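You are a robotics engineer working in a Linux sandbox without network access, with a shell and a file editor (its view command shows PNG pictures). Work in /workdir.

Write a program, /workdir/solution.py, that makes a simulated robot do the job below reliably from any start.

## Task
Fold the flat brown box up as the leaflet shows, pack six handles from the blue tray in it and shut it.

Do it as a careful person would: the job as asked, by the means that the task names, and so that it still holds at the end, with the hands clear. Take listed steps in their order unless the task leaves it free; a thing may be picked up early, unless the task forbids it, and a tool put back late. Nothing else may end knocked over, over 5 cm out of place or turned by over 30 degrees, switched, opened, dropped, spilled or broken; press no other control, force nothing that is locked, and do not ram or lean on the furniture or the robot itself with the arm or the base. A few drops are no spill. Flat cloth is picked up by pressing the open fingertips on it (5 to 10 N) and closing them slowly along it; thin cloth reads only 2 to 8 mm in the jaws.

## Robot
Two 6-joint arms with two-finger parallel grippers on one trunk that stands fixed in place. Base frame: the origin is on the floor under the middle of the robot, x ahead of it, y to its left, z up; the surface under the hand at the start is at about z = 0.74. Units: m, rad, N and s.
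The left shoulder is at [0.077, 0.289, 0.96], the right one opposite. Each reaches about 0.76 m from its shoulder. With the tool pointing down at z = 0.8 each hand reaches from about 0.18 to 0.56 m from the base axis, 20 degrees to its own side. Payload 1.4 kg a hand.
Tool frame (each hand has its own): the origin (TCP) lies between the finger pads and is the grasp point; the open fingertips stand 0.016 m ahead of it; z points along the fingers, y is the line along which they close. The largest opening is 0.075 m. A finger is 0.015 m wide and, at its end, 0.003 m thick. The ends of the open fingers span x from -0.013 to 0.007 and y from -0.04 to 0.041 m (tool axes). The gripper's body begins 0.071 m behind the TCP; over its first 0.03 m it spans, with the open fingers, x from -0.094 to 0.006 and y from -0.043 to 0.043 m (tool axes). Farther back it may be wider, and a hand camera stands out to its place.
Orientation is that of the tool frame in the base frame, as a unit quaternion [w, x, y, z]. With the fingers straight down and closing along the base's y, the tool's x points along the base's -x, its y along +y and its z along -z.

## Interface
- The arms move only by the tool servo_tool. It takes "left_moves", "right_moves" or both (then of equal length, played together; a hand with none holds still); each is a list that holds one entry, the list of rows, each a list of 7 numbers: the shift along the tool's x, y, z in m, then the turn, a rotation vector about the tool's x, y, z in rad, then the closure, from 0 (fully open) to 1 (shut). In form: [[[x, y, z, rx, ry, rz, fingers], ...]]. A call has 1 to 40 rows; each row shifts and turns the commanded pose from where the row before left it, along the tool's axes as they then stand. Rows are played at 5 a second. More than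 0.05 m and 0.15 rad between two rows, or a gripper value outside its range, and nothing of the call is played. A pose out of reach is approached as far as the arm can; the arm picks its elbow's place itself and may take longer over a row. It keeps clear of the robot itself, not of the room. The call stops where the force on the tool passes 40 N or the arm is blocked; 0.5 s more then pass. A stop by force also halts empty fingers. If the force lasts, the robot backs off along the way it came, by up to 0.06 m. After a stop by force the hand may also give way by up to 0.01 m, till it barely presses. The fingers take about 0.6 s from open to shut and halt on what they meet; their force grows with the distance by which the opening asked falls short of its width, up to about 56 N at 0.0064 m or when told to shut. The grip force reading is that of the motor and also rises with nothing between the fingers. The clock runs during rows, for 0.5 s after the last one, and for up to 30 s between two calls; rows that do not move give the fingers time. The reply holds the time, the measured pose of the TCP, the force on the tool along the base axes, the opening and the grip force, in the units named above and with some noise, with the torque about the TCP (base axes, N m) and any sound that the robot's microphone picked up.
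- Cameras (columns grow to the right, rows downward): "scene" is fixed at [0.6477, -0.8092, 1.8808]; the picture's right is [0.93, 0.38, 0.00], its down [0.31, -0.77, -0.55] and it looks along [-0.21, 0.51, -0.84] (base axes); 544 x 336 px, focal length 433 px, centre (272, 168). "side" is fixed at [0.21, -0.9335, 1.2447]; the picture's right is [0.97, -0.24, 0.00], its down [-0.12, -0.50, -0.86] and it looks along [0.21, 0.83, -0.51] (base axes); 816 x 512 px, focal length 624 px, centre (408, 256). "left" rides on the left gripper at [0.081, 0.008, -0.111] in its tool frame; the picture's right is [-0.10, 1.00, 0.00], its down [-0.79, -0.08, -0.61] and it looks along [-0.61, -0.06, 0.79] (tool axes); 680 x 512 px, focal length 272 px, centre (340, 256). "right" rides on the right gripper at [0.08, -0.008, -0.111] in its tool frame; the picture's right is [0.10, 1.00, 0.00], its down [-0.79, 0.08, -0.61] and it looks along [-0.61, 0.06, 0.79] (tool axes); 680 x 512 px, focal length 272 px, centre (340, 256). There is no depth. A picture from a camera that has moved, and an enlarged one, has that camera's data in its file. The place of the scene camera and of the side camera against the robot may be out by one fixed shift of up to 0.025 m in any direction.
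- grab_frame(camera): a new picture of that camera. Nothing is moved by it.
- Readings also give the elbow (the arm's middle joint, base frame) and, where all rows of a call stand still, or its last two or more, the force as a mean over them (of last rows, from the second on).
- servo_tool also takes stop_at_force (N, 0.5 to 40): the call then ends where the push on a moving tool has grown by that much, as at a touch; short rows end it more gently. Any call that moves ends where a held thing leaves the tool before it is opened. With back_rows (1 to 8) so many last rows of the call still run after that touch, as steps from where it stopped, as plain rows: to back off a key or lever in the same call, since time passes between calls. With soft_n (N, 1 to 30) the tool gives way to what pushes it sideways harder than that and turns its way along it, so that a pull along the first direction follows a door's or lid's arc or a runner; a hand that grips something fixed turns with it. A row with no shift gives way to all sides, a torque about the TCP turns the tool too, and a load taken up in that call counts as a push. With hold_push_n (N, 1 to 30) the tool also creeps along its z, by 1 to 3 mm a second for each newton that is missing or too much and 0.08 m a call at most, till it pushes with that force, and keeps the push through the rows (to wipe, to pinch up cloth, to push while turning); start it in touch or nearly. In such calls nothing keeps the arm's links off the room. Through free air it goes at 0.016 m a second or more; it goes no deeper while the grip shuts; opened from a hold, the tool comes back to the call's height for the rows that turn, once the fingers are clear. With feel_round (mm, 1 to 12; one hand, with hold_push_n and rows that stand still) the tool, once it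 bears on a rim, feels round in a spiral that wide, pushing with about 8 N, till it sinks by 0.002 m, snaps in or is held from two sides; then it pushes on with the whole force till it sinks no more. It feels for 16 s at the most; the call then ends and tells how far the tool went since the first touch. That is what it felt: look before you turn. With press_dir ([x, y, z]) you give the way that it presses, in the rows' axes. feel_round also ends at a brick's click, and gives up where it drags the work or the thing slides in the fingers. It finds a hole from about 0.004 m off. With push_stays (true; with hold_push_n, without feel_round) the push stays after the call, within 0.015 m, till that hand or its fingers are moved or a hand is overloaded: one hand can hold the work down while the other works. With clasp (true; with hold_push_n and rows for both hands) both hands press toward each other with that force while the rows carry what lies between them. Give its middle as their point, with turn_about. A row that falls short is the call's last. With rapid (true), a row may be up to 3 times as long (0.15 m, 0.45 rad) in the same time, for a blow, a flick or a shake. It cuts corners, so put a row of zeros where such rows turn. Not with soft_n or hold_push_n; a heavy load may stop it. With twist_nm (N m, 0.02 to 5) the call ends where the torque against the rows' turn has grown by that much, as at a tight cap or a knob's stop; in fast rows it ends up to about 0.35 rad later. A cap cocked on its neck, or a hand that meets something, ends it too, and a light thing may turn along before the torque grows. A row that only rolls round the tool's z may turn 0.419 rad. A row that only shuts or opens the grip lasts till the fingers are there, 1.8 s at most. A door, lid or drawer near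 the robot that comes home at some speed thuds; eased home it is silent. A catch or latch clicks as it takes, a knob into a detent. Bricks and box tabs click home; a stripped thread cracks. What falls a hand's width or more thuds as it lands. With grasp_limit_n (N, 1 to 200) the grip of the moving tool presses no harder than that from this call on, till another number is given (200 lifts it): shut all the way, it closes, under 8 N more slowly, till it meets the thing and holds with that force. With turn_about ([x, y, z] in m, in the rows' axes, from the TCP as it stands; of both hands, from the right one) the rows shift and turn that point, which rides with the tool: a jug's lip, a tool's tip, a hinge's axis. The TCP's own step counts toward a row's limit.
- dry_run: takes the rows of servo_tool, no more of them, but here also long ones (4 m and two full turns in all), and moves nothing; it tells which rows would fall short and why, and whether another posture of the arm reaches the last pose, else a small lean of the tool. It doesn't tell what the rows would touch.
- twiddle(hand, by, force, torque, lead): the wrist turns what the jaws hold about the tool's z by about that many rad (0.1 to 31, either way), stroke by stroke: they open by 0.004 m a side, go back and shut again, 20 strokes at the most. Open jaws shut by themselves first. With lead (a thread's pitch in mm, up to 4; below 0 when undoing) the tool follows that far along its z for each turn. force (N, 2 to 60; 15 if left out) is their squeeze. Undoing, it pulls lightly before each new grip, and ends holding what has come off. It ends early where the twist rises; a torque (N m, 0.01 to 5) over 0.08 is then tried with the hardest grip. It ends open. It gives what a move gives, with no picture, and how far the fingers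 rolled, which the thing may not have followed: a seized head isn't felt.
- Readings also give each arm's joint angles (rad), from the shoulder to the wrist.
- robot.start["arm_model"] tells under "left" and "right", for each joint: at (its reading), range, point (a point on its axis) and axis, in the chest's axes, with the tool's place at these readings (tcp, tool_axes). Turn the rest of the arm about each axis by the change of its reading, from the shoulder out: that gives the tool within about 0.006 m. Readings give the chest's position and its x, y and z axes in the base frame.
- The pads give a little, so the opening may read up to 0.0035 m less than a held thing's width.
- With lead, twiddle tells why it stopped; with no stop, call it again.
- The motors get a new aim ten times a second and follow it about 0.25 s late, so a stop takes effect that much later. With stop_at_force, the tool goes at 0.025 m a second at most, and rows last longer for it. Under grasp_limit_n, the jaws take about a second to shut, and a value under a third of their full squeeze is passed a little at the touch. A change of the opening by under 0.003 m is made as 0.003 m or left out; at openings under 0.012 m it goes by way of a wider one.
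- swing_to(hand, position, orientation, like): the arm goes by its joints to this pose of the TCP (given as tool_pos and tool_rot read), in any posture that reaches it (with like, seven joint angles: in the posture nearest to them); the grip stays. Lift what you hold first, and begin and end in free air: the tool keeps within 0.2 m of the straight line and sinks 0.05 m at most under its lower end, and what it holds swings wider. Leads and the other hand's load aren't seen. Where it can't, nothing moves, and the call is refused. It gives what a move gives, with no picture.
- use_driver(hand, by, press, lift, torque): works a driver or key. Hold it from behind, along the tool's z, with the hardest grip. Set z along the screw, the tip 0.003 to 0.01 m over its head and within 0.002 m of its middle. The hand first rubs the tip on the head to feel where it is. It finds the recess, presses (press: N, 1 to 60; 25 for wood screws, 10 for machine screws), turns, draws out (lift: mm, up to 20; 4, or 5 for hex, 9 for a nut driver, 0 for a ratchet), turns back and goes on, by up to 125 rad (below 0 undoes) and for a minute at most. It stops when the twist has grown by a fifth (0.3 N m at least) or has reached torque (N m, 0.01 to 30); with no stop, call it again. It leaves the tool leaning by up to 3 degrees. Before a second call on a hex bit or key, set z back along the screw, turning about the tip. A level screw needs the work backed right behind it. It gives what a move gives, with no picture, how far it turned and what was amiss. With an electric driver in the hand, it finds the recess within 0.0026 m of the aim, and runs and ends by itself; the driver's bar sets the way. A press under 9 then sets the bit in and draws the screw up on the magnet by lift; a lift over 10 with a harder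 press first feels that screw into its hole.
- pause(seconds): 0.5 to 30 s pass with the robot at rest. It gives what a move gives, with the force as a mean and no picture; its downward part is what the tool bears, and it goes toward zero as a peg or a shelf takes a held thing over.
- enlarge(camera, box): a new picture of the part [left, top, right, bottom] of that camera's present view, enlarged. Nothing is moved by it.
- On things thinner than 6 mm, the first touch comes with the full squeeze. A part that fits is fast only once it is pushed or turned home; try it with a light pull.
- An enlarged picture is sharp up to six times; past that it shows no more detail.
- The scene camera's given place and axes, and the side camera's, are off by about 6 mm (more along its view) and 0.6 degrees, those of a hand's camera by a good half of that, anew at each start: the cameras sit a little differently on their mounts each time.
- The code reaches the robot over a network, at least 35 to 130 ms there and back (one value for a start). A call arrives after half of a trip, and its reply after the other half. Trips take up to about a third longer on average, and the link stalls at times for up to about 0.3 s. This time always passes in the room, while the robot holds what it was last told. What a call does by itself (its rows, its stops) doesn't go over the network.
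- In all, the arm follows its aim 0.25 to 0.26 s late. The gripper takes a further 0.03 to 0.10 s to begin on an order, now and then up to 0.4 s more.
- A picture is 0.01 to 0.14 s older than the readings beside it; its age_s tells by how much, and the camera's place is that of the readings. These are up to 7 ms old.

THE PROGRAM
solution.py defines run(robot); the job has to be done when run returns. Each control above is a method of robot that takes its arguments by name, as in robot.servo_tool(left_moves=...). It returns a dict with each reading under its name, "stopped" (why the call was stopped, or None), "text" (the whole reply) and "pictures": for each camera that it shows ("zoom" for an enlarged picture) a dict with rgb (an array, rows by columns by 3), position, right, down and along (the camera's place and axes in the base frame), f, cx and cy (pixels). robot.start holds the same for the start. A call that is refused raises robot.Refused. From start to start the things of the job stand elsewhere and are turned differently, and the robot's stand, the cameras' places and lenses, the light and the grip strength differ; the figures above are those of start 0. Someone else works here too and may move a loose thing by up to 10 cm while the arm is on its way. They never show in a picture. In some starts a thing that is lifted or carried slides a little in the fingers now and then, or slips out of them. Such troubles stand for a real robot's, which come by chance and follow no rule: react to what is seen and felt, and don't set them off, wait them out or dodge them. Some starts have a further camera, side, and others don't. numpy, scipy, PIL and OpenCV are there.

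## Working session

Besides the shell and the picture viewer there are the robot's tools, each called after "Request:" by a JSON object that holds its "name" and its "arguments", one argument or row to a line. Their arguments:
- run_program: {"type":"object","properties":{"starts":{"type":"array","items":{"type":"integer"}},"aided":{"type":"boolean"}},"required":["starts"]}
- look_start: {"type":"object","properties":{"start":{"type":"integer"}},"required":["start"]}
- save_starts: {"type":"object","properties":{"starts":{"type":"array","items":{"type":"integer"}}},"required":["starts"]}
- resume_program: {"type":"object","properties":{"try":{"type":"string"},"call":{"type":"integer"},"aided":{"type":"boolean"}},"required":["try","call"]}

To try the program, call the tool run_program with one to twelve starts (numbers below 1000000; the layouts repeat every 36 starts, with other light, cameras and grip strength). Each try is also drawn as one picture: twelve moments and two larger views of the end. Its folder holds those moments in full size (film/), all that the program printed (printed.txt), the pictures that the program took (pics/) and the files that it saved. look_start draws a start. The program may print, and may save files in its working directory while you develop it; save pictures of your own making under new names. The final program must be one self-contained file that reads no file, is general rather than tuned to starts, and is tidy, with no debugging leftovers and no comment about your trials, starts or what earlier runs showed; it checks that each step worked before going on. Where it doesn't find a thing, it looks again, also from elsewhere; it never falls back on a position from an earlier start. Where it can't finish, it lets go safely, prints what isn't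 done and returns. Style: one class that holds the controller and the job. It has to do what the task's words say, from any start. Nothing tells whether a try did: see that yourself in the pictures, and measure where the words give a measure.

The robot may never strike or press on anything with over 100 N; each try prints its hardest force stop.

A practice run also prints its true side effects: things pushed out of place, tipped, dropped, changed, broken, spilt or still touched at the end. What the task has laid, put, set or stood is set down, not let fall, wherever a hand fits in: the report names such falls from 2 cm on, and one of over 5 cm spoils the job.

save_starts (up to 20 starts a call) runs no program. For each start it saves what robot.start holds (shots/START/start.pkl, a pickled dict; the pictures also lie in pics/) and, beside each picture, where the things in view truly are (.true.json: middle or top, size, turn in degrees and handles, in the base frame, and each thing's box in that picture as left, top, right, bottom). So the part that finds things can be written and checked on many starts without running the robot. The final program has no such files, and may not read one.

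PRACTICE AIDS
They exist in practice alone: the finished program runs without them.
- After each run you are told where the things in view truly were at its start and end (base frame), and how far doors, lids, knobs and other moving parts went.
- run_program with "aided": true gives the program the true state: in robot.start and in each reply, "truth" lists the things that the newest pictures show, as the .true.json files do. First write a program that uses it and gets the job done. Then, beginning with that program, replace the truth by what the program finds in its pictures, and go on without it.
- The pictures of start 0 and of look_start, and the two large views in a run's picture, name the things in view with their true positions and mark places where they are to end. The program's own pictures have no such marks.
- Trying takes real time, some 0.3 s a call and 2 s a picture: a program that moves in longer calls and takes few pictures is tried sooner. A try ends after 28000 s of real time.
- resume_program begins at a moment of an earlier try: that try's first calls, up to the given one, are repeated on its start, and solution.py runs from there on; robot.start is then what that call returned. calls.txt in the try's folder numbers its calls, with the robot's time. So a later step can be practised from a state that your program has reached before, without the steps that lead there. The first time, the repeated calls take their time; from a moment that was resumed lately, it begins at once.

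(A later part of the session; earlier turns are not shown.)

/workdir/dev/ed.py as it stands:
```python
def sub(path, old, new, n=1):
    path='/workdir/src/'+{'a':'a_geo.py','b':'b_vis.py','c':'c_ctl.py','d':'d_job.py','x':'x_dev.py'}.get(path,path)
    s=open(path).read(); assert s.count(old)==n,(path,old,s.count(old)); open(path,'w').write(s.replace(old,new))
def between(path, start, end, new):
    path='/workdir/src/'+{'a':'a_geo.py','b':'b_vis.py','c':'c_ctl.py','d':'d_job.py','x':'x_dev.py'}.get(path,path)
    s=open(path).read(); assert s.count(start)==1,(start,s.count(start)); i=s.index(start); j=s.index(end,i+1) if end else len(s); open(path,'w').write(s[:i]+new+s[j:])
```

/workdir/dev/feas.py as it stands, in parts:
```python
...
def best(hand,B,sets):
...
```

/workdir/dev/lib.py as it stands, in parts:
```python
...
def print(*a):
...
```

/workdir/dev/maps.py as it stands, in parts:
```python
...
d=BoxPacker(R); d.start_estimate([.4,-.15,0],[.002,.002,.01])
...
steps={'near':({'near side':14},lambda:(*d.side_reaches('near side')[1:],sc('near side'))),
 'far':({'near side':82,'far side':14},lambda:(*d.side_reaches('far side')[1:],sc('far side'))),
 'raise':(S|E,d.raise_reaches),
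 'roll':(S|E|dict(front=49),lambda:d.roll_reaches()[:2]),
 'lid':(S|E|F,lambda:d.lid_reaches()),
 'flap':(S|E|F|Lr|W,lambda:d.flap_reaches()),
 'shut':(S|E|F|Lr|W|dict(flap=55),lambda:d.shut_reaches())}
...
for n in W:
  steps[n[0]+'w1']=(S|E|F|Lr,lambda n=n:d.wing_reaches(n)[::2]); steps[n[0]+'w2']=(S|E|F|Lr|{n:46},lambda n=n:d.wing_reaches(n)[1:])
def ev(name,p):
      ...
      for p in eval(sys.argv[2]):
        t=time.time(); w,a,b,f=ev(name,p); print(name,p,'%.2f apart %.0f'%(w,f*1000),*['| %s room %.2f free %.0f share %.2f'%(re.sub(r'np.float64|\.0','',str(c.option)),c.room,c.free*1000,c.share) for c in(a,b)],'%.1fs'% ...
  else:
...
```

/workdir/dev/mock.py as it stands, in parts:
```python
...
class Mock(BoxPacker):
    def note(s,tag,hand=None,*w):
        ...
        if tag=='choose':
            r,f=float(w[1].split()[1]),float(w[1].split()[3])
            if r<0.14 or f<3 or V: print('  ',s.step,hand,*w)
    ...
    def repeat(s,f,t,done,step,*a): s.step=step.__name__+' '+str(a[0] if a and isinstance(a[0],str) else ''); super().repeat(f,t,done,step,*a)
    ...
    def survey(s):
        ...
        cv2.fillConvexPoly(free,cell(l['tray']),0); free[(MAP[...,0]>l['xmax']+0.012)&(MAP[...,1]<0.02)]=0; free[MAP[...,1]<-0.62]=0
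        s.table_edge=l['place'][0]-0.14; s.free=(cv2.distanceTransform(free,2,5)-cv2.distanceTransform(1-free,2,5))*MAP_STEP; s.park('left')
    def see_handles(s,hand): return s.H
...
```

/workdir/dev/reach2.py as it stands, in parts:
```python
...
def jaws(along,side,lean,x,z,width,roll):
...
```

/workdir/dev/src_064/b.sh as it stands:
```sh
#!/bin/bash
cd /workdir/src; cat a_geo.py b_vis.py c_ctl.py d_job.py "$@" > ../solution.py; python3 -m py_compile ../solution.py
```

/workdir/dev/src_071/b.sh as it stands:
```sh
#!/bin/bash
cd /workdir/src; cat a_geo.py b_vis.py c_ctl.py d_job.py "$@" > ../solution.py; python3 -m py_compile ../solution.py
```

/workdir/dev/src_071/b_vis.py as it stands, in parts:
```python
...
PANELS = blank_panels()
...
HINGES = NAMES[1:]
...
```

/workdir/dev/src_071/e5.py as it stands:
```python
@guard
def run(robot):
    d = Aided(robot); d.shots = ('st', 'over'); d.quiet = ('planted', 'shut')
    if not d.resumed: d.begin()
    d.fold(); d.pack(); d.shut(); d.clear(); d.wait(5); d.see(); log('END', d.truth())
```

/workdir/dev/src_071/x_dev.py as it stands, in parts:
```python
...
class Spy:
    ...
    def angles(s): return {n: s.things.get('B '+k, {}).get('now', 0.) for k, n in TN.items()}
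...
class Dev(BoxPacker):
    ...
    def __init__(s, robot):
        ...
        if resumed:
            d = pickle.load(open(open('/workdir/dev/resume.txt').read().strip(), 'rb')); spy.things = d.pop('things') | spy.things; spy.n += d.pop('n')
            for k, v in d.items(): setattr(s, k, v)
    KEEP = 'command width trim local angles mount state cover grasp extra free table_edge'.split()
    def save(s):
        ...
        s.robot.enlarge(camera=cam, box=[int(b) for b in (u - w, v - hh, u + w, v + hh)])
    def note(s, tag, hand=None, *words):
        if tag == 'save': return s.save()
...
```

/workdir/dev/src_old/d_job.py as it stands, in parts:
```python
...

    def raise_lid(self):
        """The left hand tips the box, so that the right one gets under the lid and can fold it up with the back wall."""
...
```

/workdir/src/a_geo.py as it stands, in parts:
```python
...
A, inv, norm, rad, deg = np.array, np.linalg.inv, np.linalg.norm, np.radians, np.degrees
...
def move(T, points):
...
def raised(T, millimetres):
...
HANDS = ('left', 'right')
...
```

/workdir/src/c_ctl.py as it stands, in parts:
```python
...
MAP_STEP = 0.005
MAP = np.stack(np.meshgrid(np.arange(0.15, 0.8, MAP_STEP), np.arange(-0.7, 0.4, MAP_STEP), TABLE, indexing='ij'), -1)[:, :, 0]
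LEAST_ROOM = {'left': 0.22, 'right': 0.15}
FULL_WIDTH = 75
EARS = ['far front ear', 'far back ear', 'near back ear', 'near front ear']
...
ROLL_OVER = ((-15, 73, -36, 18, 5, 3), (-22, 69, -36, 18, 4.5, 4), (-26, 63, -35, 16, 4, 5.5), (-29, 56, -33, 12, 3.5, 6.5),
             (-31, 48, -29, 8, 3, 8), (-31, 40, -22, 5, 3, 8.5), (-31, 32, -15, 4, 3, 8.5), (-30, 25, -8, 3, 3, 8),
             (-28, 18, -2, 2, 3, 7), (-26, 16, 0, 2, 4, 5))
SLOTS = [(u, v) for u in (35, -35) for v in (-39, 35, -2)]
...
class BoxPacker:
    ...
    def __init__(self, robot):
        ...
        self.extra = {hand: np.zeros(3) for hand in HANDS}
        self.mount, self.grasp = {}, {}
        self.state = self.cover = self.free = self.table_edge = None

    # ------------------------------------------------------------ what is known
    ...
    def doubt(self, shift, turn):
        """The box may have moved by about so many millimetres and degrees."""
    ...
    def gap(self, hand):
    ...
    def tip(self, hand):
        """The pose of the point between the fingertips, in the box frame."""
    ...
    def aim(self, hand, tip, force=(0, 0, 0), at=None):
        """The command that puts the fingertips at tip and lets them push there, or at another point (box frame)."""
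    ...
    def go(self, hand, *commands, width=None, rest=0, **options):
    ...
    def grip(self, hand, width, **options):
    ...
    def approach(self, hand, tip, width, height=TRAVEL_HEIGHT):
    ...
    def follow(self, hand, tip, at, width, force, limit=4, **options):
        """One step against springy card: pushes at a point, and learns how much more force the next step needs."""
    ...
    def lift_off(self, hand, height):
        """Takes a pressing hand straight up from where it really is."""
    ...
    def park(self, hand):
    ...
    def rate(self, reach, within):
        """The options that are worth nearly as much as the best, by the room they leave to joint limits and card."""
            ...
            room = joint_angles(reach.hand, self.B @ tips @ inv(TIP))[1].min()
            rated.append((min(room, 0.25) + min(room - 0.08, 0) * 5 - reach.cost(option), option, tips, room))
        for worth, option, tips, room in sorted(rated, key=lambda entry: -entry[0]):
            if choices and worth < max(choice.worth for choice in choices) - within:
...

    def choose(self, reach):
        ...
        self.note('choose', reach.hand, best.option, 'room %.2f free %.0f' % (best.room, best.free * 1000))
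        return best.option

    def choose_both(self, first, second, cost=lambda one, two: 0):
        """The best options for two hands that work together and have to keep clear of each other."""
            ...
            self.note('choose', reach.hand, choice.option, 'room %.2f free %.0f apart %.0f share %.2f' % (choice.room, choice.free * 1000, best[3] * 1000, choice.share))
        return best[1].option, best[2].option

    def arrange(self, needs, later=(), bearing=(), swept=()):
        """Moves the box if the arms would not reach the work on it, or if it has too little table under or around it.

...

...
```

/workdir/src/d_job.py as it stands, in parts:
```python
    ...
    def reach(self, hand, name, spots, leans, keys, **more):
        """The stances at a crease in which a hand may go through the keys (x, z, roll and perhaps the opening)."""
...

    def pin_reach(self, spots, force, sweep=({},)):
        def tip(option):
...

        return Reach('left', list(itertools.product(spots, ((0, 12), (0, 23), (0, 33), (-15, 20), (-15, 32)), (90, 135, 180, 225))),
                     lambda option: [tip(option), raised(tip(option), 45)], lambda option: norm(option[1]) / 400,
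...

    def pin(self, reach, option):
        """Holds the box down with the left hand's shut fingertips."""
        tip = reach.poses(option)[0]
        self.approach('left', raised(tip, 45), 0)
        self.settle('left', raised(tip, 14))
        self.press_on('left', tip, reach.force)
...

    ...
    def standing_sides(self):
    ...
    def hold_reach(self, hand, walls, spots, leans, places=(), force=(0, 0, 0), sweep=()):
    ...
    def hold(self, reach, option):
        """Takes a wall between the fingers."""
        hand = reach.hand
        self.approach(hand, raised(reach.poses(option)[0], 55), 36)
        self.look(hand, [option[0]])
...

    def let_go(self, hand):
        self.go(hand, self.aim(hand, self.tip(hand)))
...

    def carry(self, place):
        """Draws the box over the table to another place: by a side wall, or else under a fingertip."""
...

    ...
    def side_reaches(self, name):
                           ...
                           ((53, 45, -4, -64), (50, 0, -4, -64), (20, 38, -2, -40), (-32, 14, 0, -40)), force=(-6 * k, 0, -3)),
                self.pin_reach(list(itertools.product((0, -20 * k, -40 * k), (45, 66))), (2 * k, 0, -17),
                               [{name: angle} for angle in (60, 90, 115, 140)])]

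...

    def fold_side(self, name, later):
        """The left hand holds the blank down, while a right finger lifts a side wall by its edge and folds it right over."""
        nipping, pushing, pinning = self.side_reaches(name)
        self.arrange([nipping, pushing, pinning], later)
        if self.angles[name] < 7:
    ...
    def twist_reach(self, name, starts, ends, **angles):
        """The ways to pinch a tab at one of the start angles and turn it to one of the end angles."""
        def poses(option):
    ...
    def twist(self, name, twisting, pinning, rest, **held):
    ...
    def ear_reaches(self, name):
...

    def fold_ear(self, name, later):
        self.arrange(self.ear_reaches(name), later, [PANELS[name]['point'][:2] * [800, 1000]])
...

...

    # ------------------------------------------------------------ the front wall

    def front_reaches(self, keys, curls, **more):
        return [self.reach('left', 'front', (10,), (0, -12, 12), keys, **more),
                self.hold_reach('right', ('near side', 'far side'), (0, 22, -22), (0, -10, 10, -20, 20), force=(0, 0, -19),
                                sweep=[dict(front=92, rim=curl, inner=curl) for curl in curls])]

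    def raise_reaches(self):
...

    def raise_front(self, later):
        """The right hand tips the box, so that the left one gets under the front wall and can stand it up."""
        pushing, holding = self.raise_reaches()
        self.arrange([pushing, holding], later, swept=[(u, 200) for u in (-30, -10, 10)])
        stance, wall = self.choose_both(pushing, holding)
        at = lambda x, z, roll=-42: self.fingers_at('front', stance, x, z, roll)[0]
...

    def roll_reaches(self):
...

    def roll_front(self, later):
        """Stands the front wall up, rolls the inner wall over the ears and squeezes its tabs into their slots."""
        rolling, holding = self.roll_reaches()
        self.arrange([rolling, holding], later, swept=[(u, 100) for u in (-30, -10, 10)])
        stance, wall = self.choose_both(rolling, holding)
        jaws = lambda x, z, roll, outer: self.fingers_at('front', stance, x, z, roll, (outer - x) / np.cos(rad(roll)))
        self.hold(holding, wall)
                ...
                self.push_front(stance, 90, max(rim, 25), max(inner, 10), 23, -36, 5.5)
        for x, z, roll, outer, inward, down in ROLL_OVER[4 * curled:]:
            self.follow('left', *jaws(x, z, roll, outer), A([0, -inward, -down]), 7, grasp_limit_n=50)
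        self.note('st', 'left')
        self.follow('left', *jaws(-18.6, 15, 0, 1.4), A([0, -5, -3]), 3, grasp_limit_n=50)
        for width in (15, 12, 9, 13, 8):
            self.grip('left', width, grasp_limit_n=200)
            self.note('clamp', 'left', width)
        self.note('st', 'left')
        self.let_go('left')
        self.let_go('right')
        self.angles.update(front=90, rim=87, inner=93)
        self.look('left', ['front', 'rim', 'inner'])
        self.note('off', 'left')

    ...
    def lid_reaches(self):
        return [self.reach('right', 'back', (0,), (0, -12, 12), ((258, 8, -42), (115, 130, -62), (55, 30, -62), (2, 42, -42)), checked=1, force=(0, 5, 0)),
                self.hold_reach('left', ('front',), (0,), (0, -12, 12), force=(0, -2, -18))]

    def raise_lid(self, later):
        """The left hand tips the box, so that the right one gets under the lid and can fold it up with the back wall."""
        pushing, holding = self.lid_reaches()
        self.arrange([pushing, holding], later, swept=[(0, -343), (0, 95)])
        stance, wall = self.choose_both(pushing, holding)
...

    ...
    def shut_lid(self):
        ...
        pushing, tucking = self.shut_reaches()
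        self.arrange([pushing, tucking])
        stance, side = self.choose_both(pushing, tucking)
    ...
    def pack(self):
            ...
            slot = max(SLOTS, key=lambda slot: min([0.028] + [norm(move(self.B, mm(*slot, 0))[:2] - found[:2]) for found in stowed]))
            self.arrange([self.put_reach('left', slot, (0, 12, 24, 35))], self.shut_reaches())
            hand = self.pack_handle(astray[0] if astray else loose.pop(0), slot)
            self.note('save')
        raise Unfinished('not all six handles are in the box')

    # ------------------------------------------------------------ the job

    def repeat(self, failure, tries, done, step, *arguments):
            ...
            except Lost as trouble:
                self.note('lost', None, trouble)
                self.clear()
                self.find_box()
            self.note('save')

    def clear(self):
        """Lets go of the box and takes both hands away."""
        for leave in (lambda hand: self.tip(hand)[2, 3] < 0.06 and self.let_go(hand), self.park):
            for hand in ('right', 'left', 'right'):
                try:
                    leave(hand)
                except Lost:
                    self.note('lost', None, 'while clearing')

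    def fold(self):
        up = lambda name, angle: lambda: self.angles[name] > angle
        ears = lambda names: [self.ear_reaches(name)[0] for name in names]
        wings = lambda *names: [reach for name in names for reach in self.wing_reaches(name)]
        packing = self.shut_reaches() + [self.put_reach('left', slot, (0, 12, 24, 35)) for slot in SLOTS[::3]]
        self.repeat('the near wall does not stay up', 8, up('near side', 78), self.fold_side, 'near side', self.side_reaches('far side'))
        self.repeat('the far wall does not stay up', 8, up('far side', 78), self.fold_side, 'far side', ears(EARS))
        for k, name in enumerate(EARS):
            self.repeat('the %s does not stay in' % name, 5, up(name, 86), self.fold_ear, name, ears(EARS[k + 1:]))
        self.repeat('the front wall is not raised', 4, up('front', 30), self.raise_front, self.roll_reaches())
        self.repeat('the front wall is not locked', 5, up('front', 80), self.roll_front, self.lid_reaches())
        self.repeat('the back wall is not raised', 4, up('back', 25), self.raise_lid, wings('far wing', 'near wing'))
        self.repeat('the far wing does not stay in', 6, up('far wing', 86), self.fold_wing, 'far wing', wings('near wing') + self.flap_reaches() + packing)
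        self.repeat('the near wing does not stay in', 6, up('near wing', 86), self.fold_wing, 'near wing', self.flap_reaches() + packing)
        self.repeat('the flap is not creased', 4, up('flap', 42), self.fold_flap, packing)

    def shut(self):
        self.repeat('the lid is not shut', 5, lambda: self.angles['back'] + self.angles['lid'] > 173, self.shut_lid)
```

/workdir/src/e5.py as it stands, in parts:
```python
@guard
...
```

```bash
cd /workdir && cat > /tmp/e.py <<'E'
import sys; sys.path.insert(0,'/workdir/dev')
from ed import *
sub('d',"(45, 66))), (2 * k","(45, 66, 84))), (2 * k")
sub('d',"((0, 12), (0, 23), (0, 33), (-15, 20), (-15, 32))","((0, 12), (0, 23), (0, 33), (-15, 20), (-15, 32), (-10, 40))")
E
python3 /tmp/e.py; bash src/b.sh x_dev.py e5.py; python3 dev/maps.py near '[(385,-231,0),(520,-174,-9),(499,-175,-13),(418,-295,0),(370,-270,5),(441,-203,-14),(405,-232,-9),(506,-150,-13),(447,-228,-13),(473,-205,3),(409,-238,22),(368,-62,-18)]' > /tmp/o1 & cd /workdir; python3 dev/maps.py 'far ffe raise' '[(390,-280,4),(420,-230,4)]' ; wait; cat /tmp/o1
```

```text
far (390, -280, 4) -0.03 apart 27 | (0, 1, (20)) room 0.42 free 24 share 1.00 | (((-40), 84), (-15, 20), 90) room 0.18 free 16 share 0.95 2.1s
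far (420, -230, 4) 0.11 apart 23 | (0, 1, (20)) room 0.31 free 24 share 1.00 | (((-40), 84), (0, 12), 225) room 0.26 free 38 share 1.00 2.0s
ffe (390, -280, 4) 0.42 apart 23 | (1, 0, 0, 157) room 0.34 free 67 share 1.00 | ((-55, 160), (-15, 20), 225) room 0.28 free 35 share 1.00 0.9s
ffe (420, -230, 4) 0.42 apart 27 | (1, 0, 0, 157) room 0.25 free 67 share 1.00 | ((-55, 160), (0, 33), 225) room 0.54 free 19 share 1.00 0.6s
raise (390, -280, 4) 0.50 apart 33 | (10, 1, 0) room 0.33 free 34 share 1.00 | ('near side', 0, -1, 0) room 0.46 free 24 share 1.00 0.5s
raise (420, -230, 4) 0.50 apart 33 | (10, 1, 0) room 0.42 free 34 share 1.00 | ('near side', 0, -1, 0) room 0.49 free 24 share 1.00 0.6s
near (385, -231, 0) -0.00 apart 26 | (-20, -1, (-20)) room 0.41 free 24 share 1.00 | ((0, 84), (0, 23), 180) room 0.21 free 43 share 0.91 2.3s
near (520, -174, -9) -0.42 apart 27 | (20, 1, (-10)) room 0.77 free 54 share 1.00 | ((0, 84), (-15, 32), 225) room 0.08 free 29 share 0.69 0.7s
near (499, -175, -13) -0.39 apart 23 | (20, 1, (-10)) room 0.86 free 54 share 1.00 | ((0, 84), (-15, 32), 225) room 0.10 free 29 share 0.71 0.6s
near (418, -295, 0) -0.23 apart 24 | (-20, -1, (-10)) room 0.57 free 38 share 1.00 | ((0, 84), (-10, 40), 180) room 0.28 free 36 share 0.63 1.2s
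near (370, -270, 5) -0.03 apart 25 | (-20, -1, 0) room 0.36 free 34 share 1.00 | (((40), 84), (0, 33), 180) room 0.25 free 38 share 0.74 1.7s
near (441, -203, -14) -0.17 apart 22 | (0, 1, (-10)) room 0.78 free 54 share 1.00 | ((0, 84), (-10, 40), 225) room 0.27 free 18 share 0.74 1.1s
near (405, -232, -9) -0.13 apart 23 | (0, -1, (-10)) room 0.27 free 38 share 1.00 | ((0, 84), (0, 33), 225) room 0.23 free 19 share 0.77 1.4s
near (506, -150, -13) -0.34 apart 22 | (0, 1, (-20)) room 0.93 free 60 share 1.00 | ((0, 84), (-15, 32), 225) room 0.14 free 29 share 0.73 0.7s
near (447, -228, -13) -0.27 apart 40 | (0, -1, (-20)) room 0.26 free 24 share 1.00 | ((0, 84), (-15, 32), 225) room 0.24 free 29 share 0.67 0.8s
near (473, -205, 3) -0.14 apart 26 | (0, -1, (-10)) room 0.49 free 38 share 1.00 | ((0, 84), (0, 33), 225) room 0.28 free 19 share 0.72 1.4s
near (409, -238, 22) 0.03 apart 28 | (0, -1, 0) room 0.62 free 46 share 1.00 | (((40), 84), (0, 23), 180) room 0.33 free 43 share 0.80 2.0s
near (368, -62, -18) 0.14 apart 30 | (0, 1, (-10)) room 0.99 free 31 share 1.00 | (((40), 84), (0, 33), 180) room 0.37 free 38 share 1.00 2.3s
```

```bash
cd /workdir && cat > /tmp/e.py <<'E'
import sys; sys.path.insert(0,'/workdir/dev')
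from ed import *
sub('c',"LEAST_ROOM = {'left': 0.22, 'right': 0.15}\n","""# Where the box is best within the arms' reach (x, y, turn): for the work on its walls, and for that on its lid.
WALL_STATION, LID_STATION = A([0.39, -0.185, rad(4)]), A([0.375, -0.1, rad(-14)])
""")
between('c',"    def arrange(","    def note(",'''    def arrange(self, station, bearing=(), swept=(), slack=0.025):
        """Brings the box as near to a station as the table and the things on it allow, unless it is about there.

        The points in bearing will be pressed on, and those in swept must be free for a finger (mm).
        """
        def spread(points, places):
            turned = (points[:, 0] + 1j * points[:, 1]) * np.exp(1j * places[:, 2:]) + places[:, :1] + 1j * places[:, 1:2]
            return np.stack([turned.real, turned.imag])

        def gaps(points, places):
            cells = (spread(points, places) - MAP[0, 0, :2, None, None]) / MAP_STEP
            return map_coordinates(self.free, cells, order=1).min(1, initial=1)

        def better_place():
            turns = rad(np.arange(-20, 21, 2)) if self.standing_sides() else here[:, 2]
            places = A(list(itertools.product(np.arange(0.36, 0.53, 0.01), np.arange(-0.32, -0.05, 0.01), turns)))
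            places = places[(borne(places) > 0.004) & (gaps(np.vstack([outline, swept]), places) > 0.013)]
            for share in (0.15, 0.3, 0.5, 0.75):
                places = places[gaps(outline, here + (places - here) * share) > min(0.01, gaps(outline, here)[0] - 0.003)]
            fine = borne(here)[0] > 0 and gaps(swept, here)[0] > 0.008
            if len(places) and not (fine and distance(here)[0] < distance(places).min() + slack):
                return places[distance(places).argmin()]

        here, card = self.state[None, -3:].copy(), self.card()[::2]
        outline, swept = card[card[:, 2] < 0.04, :2], A(swept).reshape(-1, 2) / 1000
        borne = lambda places: spread(A([(-40, 70), (-40, -120), *bearing]) / 1000, places)[0].min(1) - self.table_edge
        distance = lambda places: norm((places - station) * [1, 1, 0.3], axis=1) + abs(places[:, 2] - station[2]) * 0.1
        if len(swept) or better_place() is not None:
            self.survey()
            place = better_place()
            if place is not None:
                self.note('arrange', None, np.round(here[0] * [1000, 1000, 57.3]), np.round(place * [1000, 1000, 57.3]))
                self.carry(place)

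''')
sub('c',"- reach.cost(option), option, tips, room))","- reach.cost(option)\n                          - 0.12 * self.shunned[reach.hand, option], option, tips, room))")
sub('c',"        self.mount, self.grasp = {}, {}\n","        self.mount, self.grasp = {}, {}\n        self.holder, self.chosen, self.shunned = 'left', [], collections.Counter()\n")
sub('c',"        return best.option\n","        self.chosen = [(reach.hand, best.option)]\n        return best.option\n")
sub('c',"        return best[1].option, best[2].option\n","        self.chosen = [(first.hand, best[1].option), (second.hand, best[2].option)]\n        return best[1].option, best[2].option\n")
sub('d',"        tip = reach.poses(option)[0]\n        self.approach('left', raised(tip, 45), 0)\n","        tip, self.holder = reach.poses(option)[0], 'left'\n        self.approach('left', raised(tip, 45), 0)\n")
sub('d',"        hand = reach.hand\n","        hand = self.holder = reach.hand\n")
between('d',"    def let_go(","    def carry(",'''    def let_go(self, hand, height=55):
        self.go(hand, self.aim(hand, self.tip(hand)))
        if 1 < self.gap(hand) < 30:
            self.grip(hand, 30)
        self.lift_off(hand, height)
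        self.doubt(3, 1.5)

''')
sub('d',"def fold_side(self, name, later):","def fold_side(self, name):")
sub('d',"self.arrange([nipping, pushing, pinning], later)","self.arrange(WALL_STATION, slack=0.025 if self.standing_sides() else 0.2)")
between('d',"    def fold_ear(","    # ------------------------------------------------------------ the front wall",'''    def fold_ear(self, name):
        self.arrange(WALL_STATION, [PANELS[name]['point'][:2] * [800, 1000]])
        self.twist(name, *self.ear_reaches(name), 90, **{PANELS[name]['parent']: 88})

    def base_pin(self):
        return self.pin_reach(((0, 15), (-30, 15), (30, 15)), (0, 0, -14))

    def fold_wing(self, name):
        """A wing turns farther than the wrist, so it may take two goes."""
        self.arrange(LID_STATION)
        starts = self.angles[name] + A([0, 10, 20, 30])
        self.twist(name, self.twist_reach(name, starts, [157, *range(145, int(starts[-1]) + 40, -10)]), self.base_pin(), 90)

    def fold_flap(self):
        self.arrange(LID_STATION)
        self.twist('flap', self.twist_reach('flap', [self.angles['flap']], [100]), self.base_pin(), 55,
                   back=self.angles['back'] - 8, lid=self.angles['lid'] - 7)

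''')
sub('d',"def raise_front(self, later):","def raise_front(self):")
sub('d',"""        pushing, holding = self.raise_reaches()
        self.arrange([pushing, holding], later, swept=[(u, 200) for u in (-30, -10, 10)])
""","""        pushing, holding = self.raise_reaches()
        self.arrange(WALL_STATION, [(-88, 0)], [(u, 200) for u in (-30, -10, 10)], 0.06)
""")
sub('d',"def roll_front(self, later):","def roll_front(self):")
sub('d',"""        rolling, holding = self.roll_reaches()
        self.arrange([rolling, holding], later, swept=[(u, 100) for u in (-30, -10, 10)])
        stance, wall = self.choose_both(rolling, holding)
""","""        rolling, holding, squeezing = self.roll_reaches()
        self.arrange(LID_STATION, [(-88, 0)], [(u, 100) for u in (-30, -10, 10)])
        worth = {choice.option: choice.worth for choice in self.rate(squeezing, np.inf)}
        stance, wall = self.choose_both(rolling, holding, lambda stance, wall: -min(worth[stance], 0))
""")
between('d',"        for x, z, roll, outer, inward, down in ROLL_OVER[4 * curled:]:","        for width in (15, 12, 9, 13, 8):",'''        for x, z, roll, outer, inward, down in ROLL_OVER[4 * curled:]:
            self.follow('left', *jaws(x, z, roll, outer), A([0, -inward, -down]), 7, grasp_limit_n=50)
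        self.note('st', 'left')
        self.extra['left'][:2] = 0
        self.follow('left', *jaws(*ROLL_OVER[-1][:4]), A([0, -1.5, -8.5]), 4)
        self.let_go('right')
        self.park('right')
        self.note('st', 'left')
        for x, z, roll, outer, down in SQUEEZE:
            self.follow('left', *jaws(x, z, roll, outer), A([0, -1, -down]), 4, grasp_limit_n=50)
        self.note('st', 'left')
''')
sub('d',"        self.let_go('left')\n        self.let_go('right')\n        self.angles.update(front=90","        self.let_go('left')\n        self.angles.update(front=90")
sub('c',"""(-31, 40, -22, 5, 3, 8.5), (-31, 32, -15, 4, 3, 8.5), (-30, 25, -8, 3, 3, 8),
             (-28, 18, -2, 2, 3, 7), (-26, 16, 0, 2, 4, 5))""","""(-31, 40, -22, 5, 3, 8.5))
SQUEEZE = ((-31, 32, -15, 4, 8.5), (-30, 25, -8, 3, 8), (-28, 18, -2, 2, 7), (-26, 16, 0, 2, 5), (-18.6, 15, 0, 1.4, 3))""")
sub('d',"def raise_lid(self, later):","def raise_lid(self):")
sub('d',"self.arrange([pushing, holding], later, swept=[(0, -343), (0, 95)])","self.arrange(LID_STATION, swept=[(0, -343), (0, 95)])")
sub('d',"self.arrange([pushing, tucking])","self.arrange(LID_STATION)")
sub('d',"self.arrange([self.put_reach('left', slot, (0, 12, 24, 35))], self.shut_reaches())","self.arrange(LID_STATION)")
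sub('d',"""                self.note('lost', None, trouble)
""","""                self.note('lost', None, trouble)
                self.shunned.update(self.chosen)
""")
sub('d',"""            self.note('save')

    def clear""","""            self.note('save')
        self.shunned.clear()

    def clear""")
between('d',"    def clear(","    def shut(self)",'''    def clear(self):
        """Lets go of the box, with the hand that holds it last, and takes both hands away."""
        for leave in (lambda hand: self.tip(hand)[2, 3] < 0.11 and self.let_go(hand, 80), self.park):
            for hand in sorted(HANDS, key=lambda hand: hand == self.holder) * 2:
                try:
                    leave(hand)
                except Lost:
                    self.note('lost', None, 'while clearing')

    def fold(self):
        up = lambda name, angle: lambda: self.angles[name] > angle
        for name in ('near side', 'far side'):
            self.repeat('the %s does not stay up' % name, 8, up(name, 78), self.fold_side, name)
        for name in EARS:
            self.repeat('the %s does not stay in' % name, 5, up(name, 86), self.fold_ear, name)
        self.repeat('the front wall is not raised', 4, up('front', 30), self.raise_front)
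        self.repeat('the front wall is not locked', 5, up('front', 80), self.roll_front)
        self.repeat('the back wall is not raised', 4, up('back', 25), self.raise_lid)
        for name in ('far wing', 'near wing'):
            self.repeat('the %s does not stay in' % name, 6, up(name, 86), self.fold_wing, name)
        self.repeat('the flap is not creased', 4, up('flap', 42), self.fold_flap)

''')
sub('x',"KEEP = 'command","KEEP = 'holder command")
E
python3 /tmp/e.py; sed -i "s/lambda:d.flap_reaches()/lambda:(d.twist_reach('flap',[0],[100]),d.base_pin())/; s/lambda n=n:d.wing_reaches(n)\[::2\]/lambda n=n:(d.twist_reach(n,[0],[85]),d.base_pin())/; s/lambda n=n:d.wing_reaches(n)\[1:\]/lambda n=n:(d.twist_reach(n,[68],[157]),d.base_pin())/" dev/maps.py;  sed -i "s/r,f=float(w\[1\].split()\[1\]),float(w\[1\].split()\[3\])/r,f=float(w[1].split()[1]),min(float(w[1].split()[3]),float((w[1].split()+[0,99])[5])-12)/" dev/mock.py; bash src/b.sh x_dev.py e5.py; (python3 dev/mock.py "[0,1,3,4,6]" > /tmp/o1 2>&1 &  python3 dev/mock.py "[9,10,11,14,19]" > /tmp/o2 2>&1; wait); cat /tmp/o1 /tmp/o2 | sed 's/np.float64//g' | cut -c1-150
```

```text
0 [ 385. -231.    0.]
   roll_front  arrange [ 385. -231.    0.] [ 360. -130.  -14.]
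   fold_wing near wing right (-1, 0, (0.0), 145) room 0.12 free 14 apart 112 share 1.00
   fold_flap  left ((30, 15), (-15, 32), 180) room 0.66 free -4 apart 24 share 1.00
   calls 389 rows 2504 64 s
1 [ 520. -174.   -9.]
   fold_side near side left ((0, 84), (-15, 32), 225) room 0.08 free 29 apart 27 share 0.69
   fold_side far side arrange [ 520. -174.   -9.] [ 430. -190.    4.]
   fold_ear near back ear arrange [ 430. -190.    4.] [ 470. -190.    4.]
   fold_ear near front ear arrange [ 470. -190.    4.] [ 480. -190.    4.]
   roll_front  arrange [ 480. -190.    4.] [ 470. -100.  -14.]
   raise_lid  left ('front', 0, 1, -12) room -0.04 free 46 apart 95 share 1.00
   fold_flap  left ((0, 15), (-15, 32), 180) room 0.30 free -4 apart 23 share 1.00
   pack tight right 2
   calls 414 rows 2570 69 s
3 [ 418. -295.    0.]
   fold_side far side arrange [ 418. -295.    0.] [ 390. -260.    4.]
   raise_front  arrange [ 390. -260.    4.] [ 370. -270.    4.]
   roll_front  arrange [ 370. -270.    4.] [ 370. -200.  -14.]
   raise_lid  arrange [ 370. -200.  -14.] [ 400. -170.  -14.]
   raise_lid  left ('front', 0, 1, -12) room -0.02 free 42 apart 95 share 1.00
   fold_wing far wing right (-1, 0, (0.0), 105) room 0.04 free 109 apart 114 share 1.00
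   fold_flap  right (-1, 0, 0.0, 100) room 0.05 free 108 apart 30 share 1.00
   OUT shut_lid  follow -0.12
   calls 414 rows 2742 63 s
4 [368. -62. -18.]
   fold_side far side arrange [368. -62. -18.] [ 390. -190.    4.]
   roll_front  arrange [ 390. -190.    4.] [ 370. -100.  -14.]
   fold_wing far wing right (-1, 0, (0.0), 115) room 0.10 free 109 apart 80 share 1.00
   fold_flap  left ((30, 15), (-15, 32), 180) room 0.74 free -4 apart 21 share 1.00
   calls 396 rows 2487 73 s
6 [ 475. -174.   19.]
   fold_side far side arrange [ 475. -174.   19.] [ 390. -190.    4.]
   fold_ear near back ear arrange [ 390. -190.    4.] [ 420. -190.    6.]
   fold_ear near front ear arrange [ 420. -190.    6.] [ 430. -190.    2.]
   roll_front  arrange [ 430. -190.    2.] [ 430. -100.  -14.]
   fold_flap  left ((30, 15), (-15, 32), 180) room 0.34 free -4 apart 27 share 1.00
   calls 414 rows 2581 87 s
9 [ 412. -144.  -23.]
   fold_side far side arrange [ 412. -144.  -23.] [ 390. -190.    4.]
   roll_front  arrange [ 390. -190.    4.] [ 370. -100.  -14.]
   fold_wing far wing right (-1, 0, (0.0), 115) room 0.10 free 109 apart 80 share 1.00
   fold_flap  left ((30, 15), (-15, 32), 180) room 0.74 free -4 apart 21 share 1.00
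   calls 396 rows 2486 79 s
10 [ 405. -232.   -9.]
   fold_side far side arrange [ 405. -232.   -9.] [ 390. -250.    4.]
   roll_front  arrange [ 390. -250.    4.] [ 370. -170.  -14.]
   raise_lid  left ('front', 0, 1, -12) room 0.13 free 42 apart 98 share 1.00
   fold_wing far wing arrange [ 370. -170.  -14.] [ 360. -130.  -14.]
   fold_wing near wing right (-1, 0, (0.0), 145) room 0.12 free 14 apart 112 share 1.00
   fold_flap  left ((30, 15), (-15, 32), 180) room 0.66 free -4 apart 24 share 1.00
   calls 408 rows 2611 60 s
11 [ 354. -103.    3.]
   fold_ear far front ear arrange [ 354. -103.    3.] [ 360. -190.    2.]
   roll_front  arrange [ 360. -190.    2.] [ 370. -100.  -14.]
   fold_wing far wing right (-1, 0, (0.0), 115) room 0.10 free 109 apart 80 share 1.00
   fold_flap  left ((30, 15), (-15, 32), 180) room 0.74 free -4 apart 21 share 1.00
   calls 396 rows 2479 62 s
14 [ 506. -101.   -3.]
   fold_side far side arrange [ 506. -101.   -3.] [ 420. -190.    4.]
   fold_ear near back ear arrange [ 420. -190.    4.] [ 450. -190.    6.]
   fold_ear near front ear arrange [ 450. -190.    6.] [ 470. -190.    4.]
   roll_front  arrange [ 470. -190.    4.] [ 460. -100.  -14.]
   raise_lid  left ('front', 0, 1, -12) room 0.02 free 46 apart 96 share 1.00
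   fold_wing far wing right (-1, 0, (0.0), 115) room 0.11 free 109 apart 116 share 1.00
   fold_flap  left ((0, 15), (-15, 32), 180) room 0.37 free -4 apart 22 share 1.00
   calls 414 rows 2571 84 s
19 [ 409. -238.   22.]
   fold_side far side arrange [ 409. -238.   22.] [ 390. -190.    4.]
   roll_front  arrange [ 390. -190.    4.] [ 370. -100.  -14.]
   fold_wing far wing right (-1, 0, (0.0), 115) room 0.10 free 109 apart 80 share 1.00
   fold_flap  left ((30, 15), (-15, 32), 180) room 0.74 free -4 apart 21 share 1.00
   calls 396 rows 2502 86 s
```

```bash
cd /workdir && cat > /tmp/e.py <<'E'
import sys; sys.path.insert(0,'/workdir/dev')
from ed import *
sub('d',"def pin_reach(self, spots, force, sweep=({},)):","def pin_reach(self, spots, force, sweep=({},), leans=((0, 12), (0, 23), (0, 33), (-15, 20), (-15, 32), (-10, 40))):")
sub('d',"spots, ((0, 12), (0, 23), (0, 33), (-15, 20), (-15, 32), (-10, 40)), (90","spots, leans, (90")
sub('d',"self.pin_reach(((0, 15), (-30, 15), (30, 15)), (0, 0, -14))","self.pin_reach(list(itertools.product((0, -25, 25), (15, -5, 35))), (0, 0, -13), leans=((0, 12), (0, 23), (-15, 20), (-28, 14), (-20, 30)))")
sub('d',"self.hold_reach('left', ('front',), (0,), (0, -12, 12), force","self.hold_reach('left', ('front',), (0,), (0, -12, 12, -24, 24), force")
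sub('c',"[(-40, 70), (-40, -120), *bearing]","[(-35, 70), (-25, -80), *bearing]")
sub('d',"[PANELS[name]['point'][:2] * [800, 1000]]","[(-88, 73), (-88, -73)] if 'near' in name else ()")
sub('d',"self.arrange(WALL_STATION, [(-88, 0)], [(u, 200) for u in (-30, -10, 10)], 0.06)","self.arrange(WALL_STATION, swept=[(u, 200) for u in (-30, -10, 10)], slack=0.09)")
sub('d',"self.arrange(LID_STATION, [(-88, 0)], [(u, 100) for u in (-30, -10, 10)])","self.arrange(LID_STATION, swept=[(u, 100) for u in (-30, -10, 10)])")
sub('d',"""        pushing, holding = self.raise_reaches()
        self.arrange(WALL_STATION, swept=[(u, 200) for u in (-30, -10, 10)], slack=0.09)
""","""        self.arrange(WALL_STATION, swept=[(u, 200) for u in (-30, -10, 10)], slack=0.09)
        pushing, holding = self.raise_reaches()
""")
sub('d',"""        rolling, holding, squeezing = self.roll_reaches()
        self.arrange(LID_STATION, swept=[(u, 100) for u in (-30, -10, 10)])
""","""        self.arrange(LID_STATION, swept=[(u, 100) for u in (-30, -10, 10)])
        rolling, holding, squeezing = self.roll_reaches()
""")
sub('d',"""        return [self.reach('left', 'front', (10,), (0, -12, 12), keys, **more),
                self.hold_reach('right', ('near side', 'far side'), (0""","""        walls = [name for name in ('near side', 'far side') if move(self.B, PANELS[name]['point'])[0] > self.table_edge]
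        return [self.reach('left', 'front', (10,), (0, -12, 12), keys, **more),
                self.hold_reach('right', walls, (0""")
E
python3 /tmp/e.py; bash src/b.sh x_dev.py e5.py; sed -i "s/s.table_edge=l\['place'\]\[0\]-0.14/s.table_edge=min(.37,l['place'][0]-0.135)/" dev/mock.py; sed -i 's/^S={/d.table_edge=0\nS={/' dev/maps.py; export DO='d.fold(); r.low=2; d.shut()'; (python3 dev/mock.py "[0,1,3]" > /tmp/o1 2>&1 &  python3 dev/mock.py "[6,14]" v > /tmp/o2 2>&1; wait); cat /tmp/o1 | sed 's/np.float64//g' | cut -c1-150; tail -48 /tmp/o2 | sed 's/np.float64//g' | cut -c1-150
```

```text
0 [ 385. -231.    0.]
   roll_front  arrange [ 385. -231.    0.] [ 360. -130.  -14.]
   fold_wing near wing right (-1, 0, (0.0), 145) room 0.12 free 14 apart 137 share 1.00
   fold_flap  right (-1, -12, 0.0, 100) room 0.20 free 91 apart 12 share 1.00
   fold_flap  left ((-25, 15), (-20, 30), 180) room 1.14 free -1 apart 12 share 1.00
   calls 319 rows 2095 69 s
1 [ 520. -174.   -9.]
   fold_side near side left ((0, 84), (-15, 32), 225) room 0.08 free 29 apart 27 share 0.69
   fold_side far side arrange [ 520. -174.   -9.] [ 420. -190.    4.]
   fold_ear near back ear arrange [ 420. -190.    4.] [ 470. -190.    4.]
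   roll_front  arrange [ 470. -190.    4.] [ 420. -100.  -14.]
   fold_wing near wing right (-1, 0, (0.0), 125) room 0.11 free 54 apart 132 share 1.00
   fold_flap  right (-1, -24, 0.0, 100) room 0.30 free 99 apart 14 share 1.00
   fold_flap  left ((25, 15), (-20, 30), 180) room 0.57 free -1 apart 14 share 1.00
   calls 337 rows 2188 88 s
3 [ 418. -295.    0.]
   fold_side far side arrange [ 418. -295.    0.] [ 390. -260.    4.]
   raise_front  arrange [ 390. -260.    4.] [ 370. -270.    4.]
   roll_front  arrange [ 370. -270.    4.] [ 360. -190.  -14.]
   fold_wing far wing arrange [ 360. -190.  -14.] [ 370. -160.  -14.]
   fold_flap  right (-1, 0, 0.0, 100) room 0.08 free 108 apart 22 share 1.00
   calls 347 rows 2320 63 s
   fold_wing near wing left ((0, 35), (0, 12), 90) room 0.28 free 13 apart 138 share 1.00
   fold_wing near wing right (1, 12, (71.68), 157) room 0.43 free 78 apart 100 share 1.00
   fold_wing near wing left ((0, 35), (0, 12), 90) room 0.28 free 13 apart 100 share 1.00
   fold_flap  right (-1, -24, 0.0, 100) room 0.29 free 83 apart 9 share 1.00
   fold_flap  left ((25, 15), (-20, 30), 180) room 0.77 free -1 apart 9 share 1.00
   shut_lid  right (0, -1, 0) room 0.25 free 40 apart 81 share 1.00
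   shut_lid  left (0, 1, 0) room 0.35 free 80 apart 81 share 1.00
   calls 337 rows 2207 104 s
14 [ 506. -101.   -3.]
   fold_side near side right (25, 1, -10) room 0.20 free 62
   fold_side near side right (0, 1, (-10.0)) room 0.60 free 54 apart 27 share 1.00
   fold_side near side left (((20.0), 84), (-10, 40), 180) room 0.24 free 38 apart 27 share 0.82
   fold_side far side arrange [ 506. -101.   -3.] [ 420. -190.    4.]
   fold_side far side right ('near side', 0, 1, 0) room 0.72 free 24
   fold_side far side right (0, 1, 0) room 0.39 free 55
   fold_side far side right (0, 1, (20.0)) room 0.33 free 24 apart 19 share 1.00
   fold_side far side left (((-40.0), 45), (-15, 20), 90) room 0.41 free 9 apart 19 share 1.00
   fold_ear far front ear right (1, 0, 0.0, 157) room 0.17 free 67 apart 29 share 1.00
   fold_ear far front ear left ((-55, 160), (0, 33), 225) room 0.62 free 19 apart 29 share 1.00
   fold_ear far back ear right (-1, 0, 0.0, 157) room 0.44 free 67 apart 30 share 1.00
   fold_ear far back ear left ((0, 160), (0, 12), 90) room 0.44 free 41 apart 30 share 1.00
   fold_ear near back ear arrange [ 420. -190.    4.] [ 470. -190.    4.]
   fold_ear near back ear right ('near side', 0, 1, 0) room 0.83 free 24
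   fold_ear near back ear right (-1, 0, 0.0, 157) room 0.71 free 67 apart 60 share 1.00
   fold_ear near back ear left ((0, 160), (0, 12), 225) room 0.33 free 40 apart 60 share 1.00
   fold_ear near front ear right (1, -12, 0.0, 157) room 0.57 free 75 apart 31 share 1.00
   fold_ear near front ear left ((55, 160), (-15, 32), 135) room 0.48 free 51 apart 31 share 1.00
   raise_front  left (10, 1, 0) room 0.28 free 34 apart 32 share 1.00
   raise_front  right ('near side', 0, -1, 0) room 0.38 free 24 apart 32 share 1.00
   roll_front  arrange [ 470. -190.    4.] [ 420. -100.  -14.]
   roll_front  right ('near side', 0, 1, 0) room 0.76 free 24
   roll_front  left (10, 1, -12) room 0.68 free 60 apart 29 share 1.00
   roll_front  right ('far side', -22, -1, 20) room 0.39 free 18 apart 29 share 1.00
   raise_lid  right (0, -1, 0) room 0.45 free 31 apart 98 share 1.00
   raise_lid  left ('front', 0, 1, -12) room 0.26 free 42 apart 98 share 1.00
   fold_wing far wing right (-1, 0, (0.0), 115) room 0.14 free 109 apart 104 share 1.00
   fold_wing far wing left ((-25, 35), (0, 12), 90) room 0.28 free 13 apart 104 share 1.00
   fold_wing far wing right (1, 0, (65.28), 157) room 0.19 free 106 apart 141 share 1.00
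   fold_wing far wing left ((-25, 35), (0, 12), 90) room 0.28 free 13 apart 141 share 1.00
   fold_wing near wing right (-1, 0, (0.0), 125) room 0.11 free 54 apart 132 share 1.00
   fold_wing near wing left ((-25, 35), (0, 12), 90) room 0.28 free 13 apart 132 share 1.00
   fold_wing near wing right (1, 12, (71.68), 157) room 0.44 free 103 apart 91 share 1.00
   fold_wing near wing left ((-25, 35), (0, 12), 90) room 0.28 free 13 apart 91 share 1.00
   fold_flap  right (-1, -24, 0.0, 100) room 0.30 free 99 apart 14 share 1.00
   fold_flap  left ((25, 15), (-20, 30), 180) room 0.57 free -1 apart 14 share 1.00
   shut_lid  right (0, -1, 0) room 0.24 free 46 apart 81 share 1.00
   shut_lid  left (0, 1, -12) room 0.55 free 86 apart 81 share 1.00
   calls 337 rows 2183 91 s
```

```bash
cd /workdir && cat > /tmp/t4.py <<'E'
import sys; sys.path.insert(0,'/workdir/dev'); sys.argv=sys.argv[:1]
from maps import *
def show(p,f):
    d.angles={n:0. for n in HINGES}|steps['flap'][0]; d.state[-3:]=[p[0]/1000,p[1]/1000,rad(p[2])]
    d.choose_both(*f()); w,a,b,f=d.best; print(p,'%.2f apart %.0f'%(w,f*1000),*['| %s room %.2f free %.0f share %.2f'%(re.sub(r'np.float64|\.0','',str(c.option)),c.room,c.free*1000,c.share) for c in(a,b)])
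for p in ((375,-100,-14),(420,-100,-14),(370,-165,-14)):
    show(p,lambda:(d.twist_reach('flap',[0],[100]),d.hold_reach('left', ('front',), (0,), (0, -12, 12, -24, 24), force=(0,0,-13))))
    d.angles.update(back=30,lid=3)
    def f():
        d.angles.update(back=30,lid=3); return d.twist_reach('flap',[0],[100]),d.base_pin()
    show(p,f)
E
python3 /tmp/t4.py
```

```text
(375, -100, -14) -0.84 apart -21 | (-1, -24, 0, 100) room 0.29 free 76 share 1.00 | ('front', 0, 1, 0) room 0.15 free 25 share 1.00
(375, -100, -14) 0.36 apart 34 | (-1, -12, 0, 100) room 0.34 free 47 share 1.00 | ((0, 15), (-15, 20), 180) room 0.76 free 10 share 1.00
(420, -100, -14) -1.01 apart -29 | (-1, -24, 0, 100) room 0.30 free 99 share 1.00 | ('front', 0, 1, -12) room 0.26 free 46 share 1.00
(420, -100, -14) 0.36 apart 38 | (-1, -12, 0, 100) room 0.40 free 66 share 1.00 | ((0, 15), (-15, 20), 180) room 0.49 free 10 share 1.00
(370, -165, -14) -0.14 apart 3 | (-1, 0, 0, 100) room 0.08 free 105 share 1.00 | ('front', 0, 1, -24) room 0.51 free 45 share 1.00
(370, -165, -14) 0.28 apart 41 | (-1, -24, 0, 100) room 0.31 free 33 share 1.00 | ((0, 15), (-15, 20), 180) room 0.42 free 10 share 1.00
```

```bash
cd /workdir && cat > /tmp/e.py <<'E'
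import sys; sys.path.insert(0,'/workdir/dev')
from ed import *
sub('d',"""        self.twist('flap', self.twist_reach('flap', [self.angles['flap']], [100]), self.base_pin(), 55,
                   back=self.angles['back'] - 8, lid=self.angles['lid'] - 7)""","""        held = dict(back=self.angles['back'] - 8, lid=self.angles['lid'] - 7)
        self.twist('flap', self.twist_reach('flap', [self.angles['flap']], [100], **held), self.base_pin(), 55, **held)""")
sub('d',"(0, 23), (-15, 20), (-28, 14), (-20, 30)))","(0, 23), (-15, 20), (-28, 14)))")
E
python3 /tmp/e.py; bash src/b.sh x_dev.py e5.py
```

```text
(no output)
```

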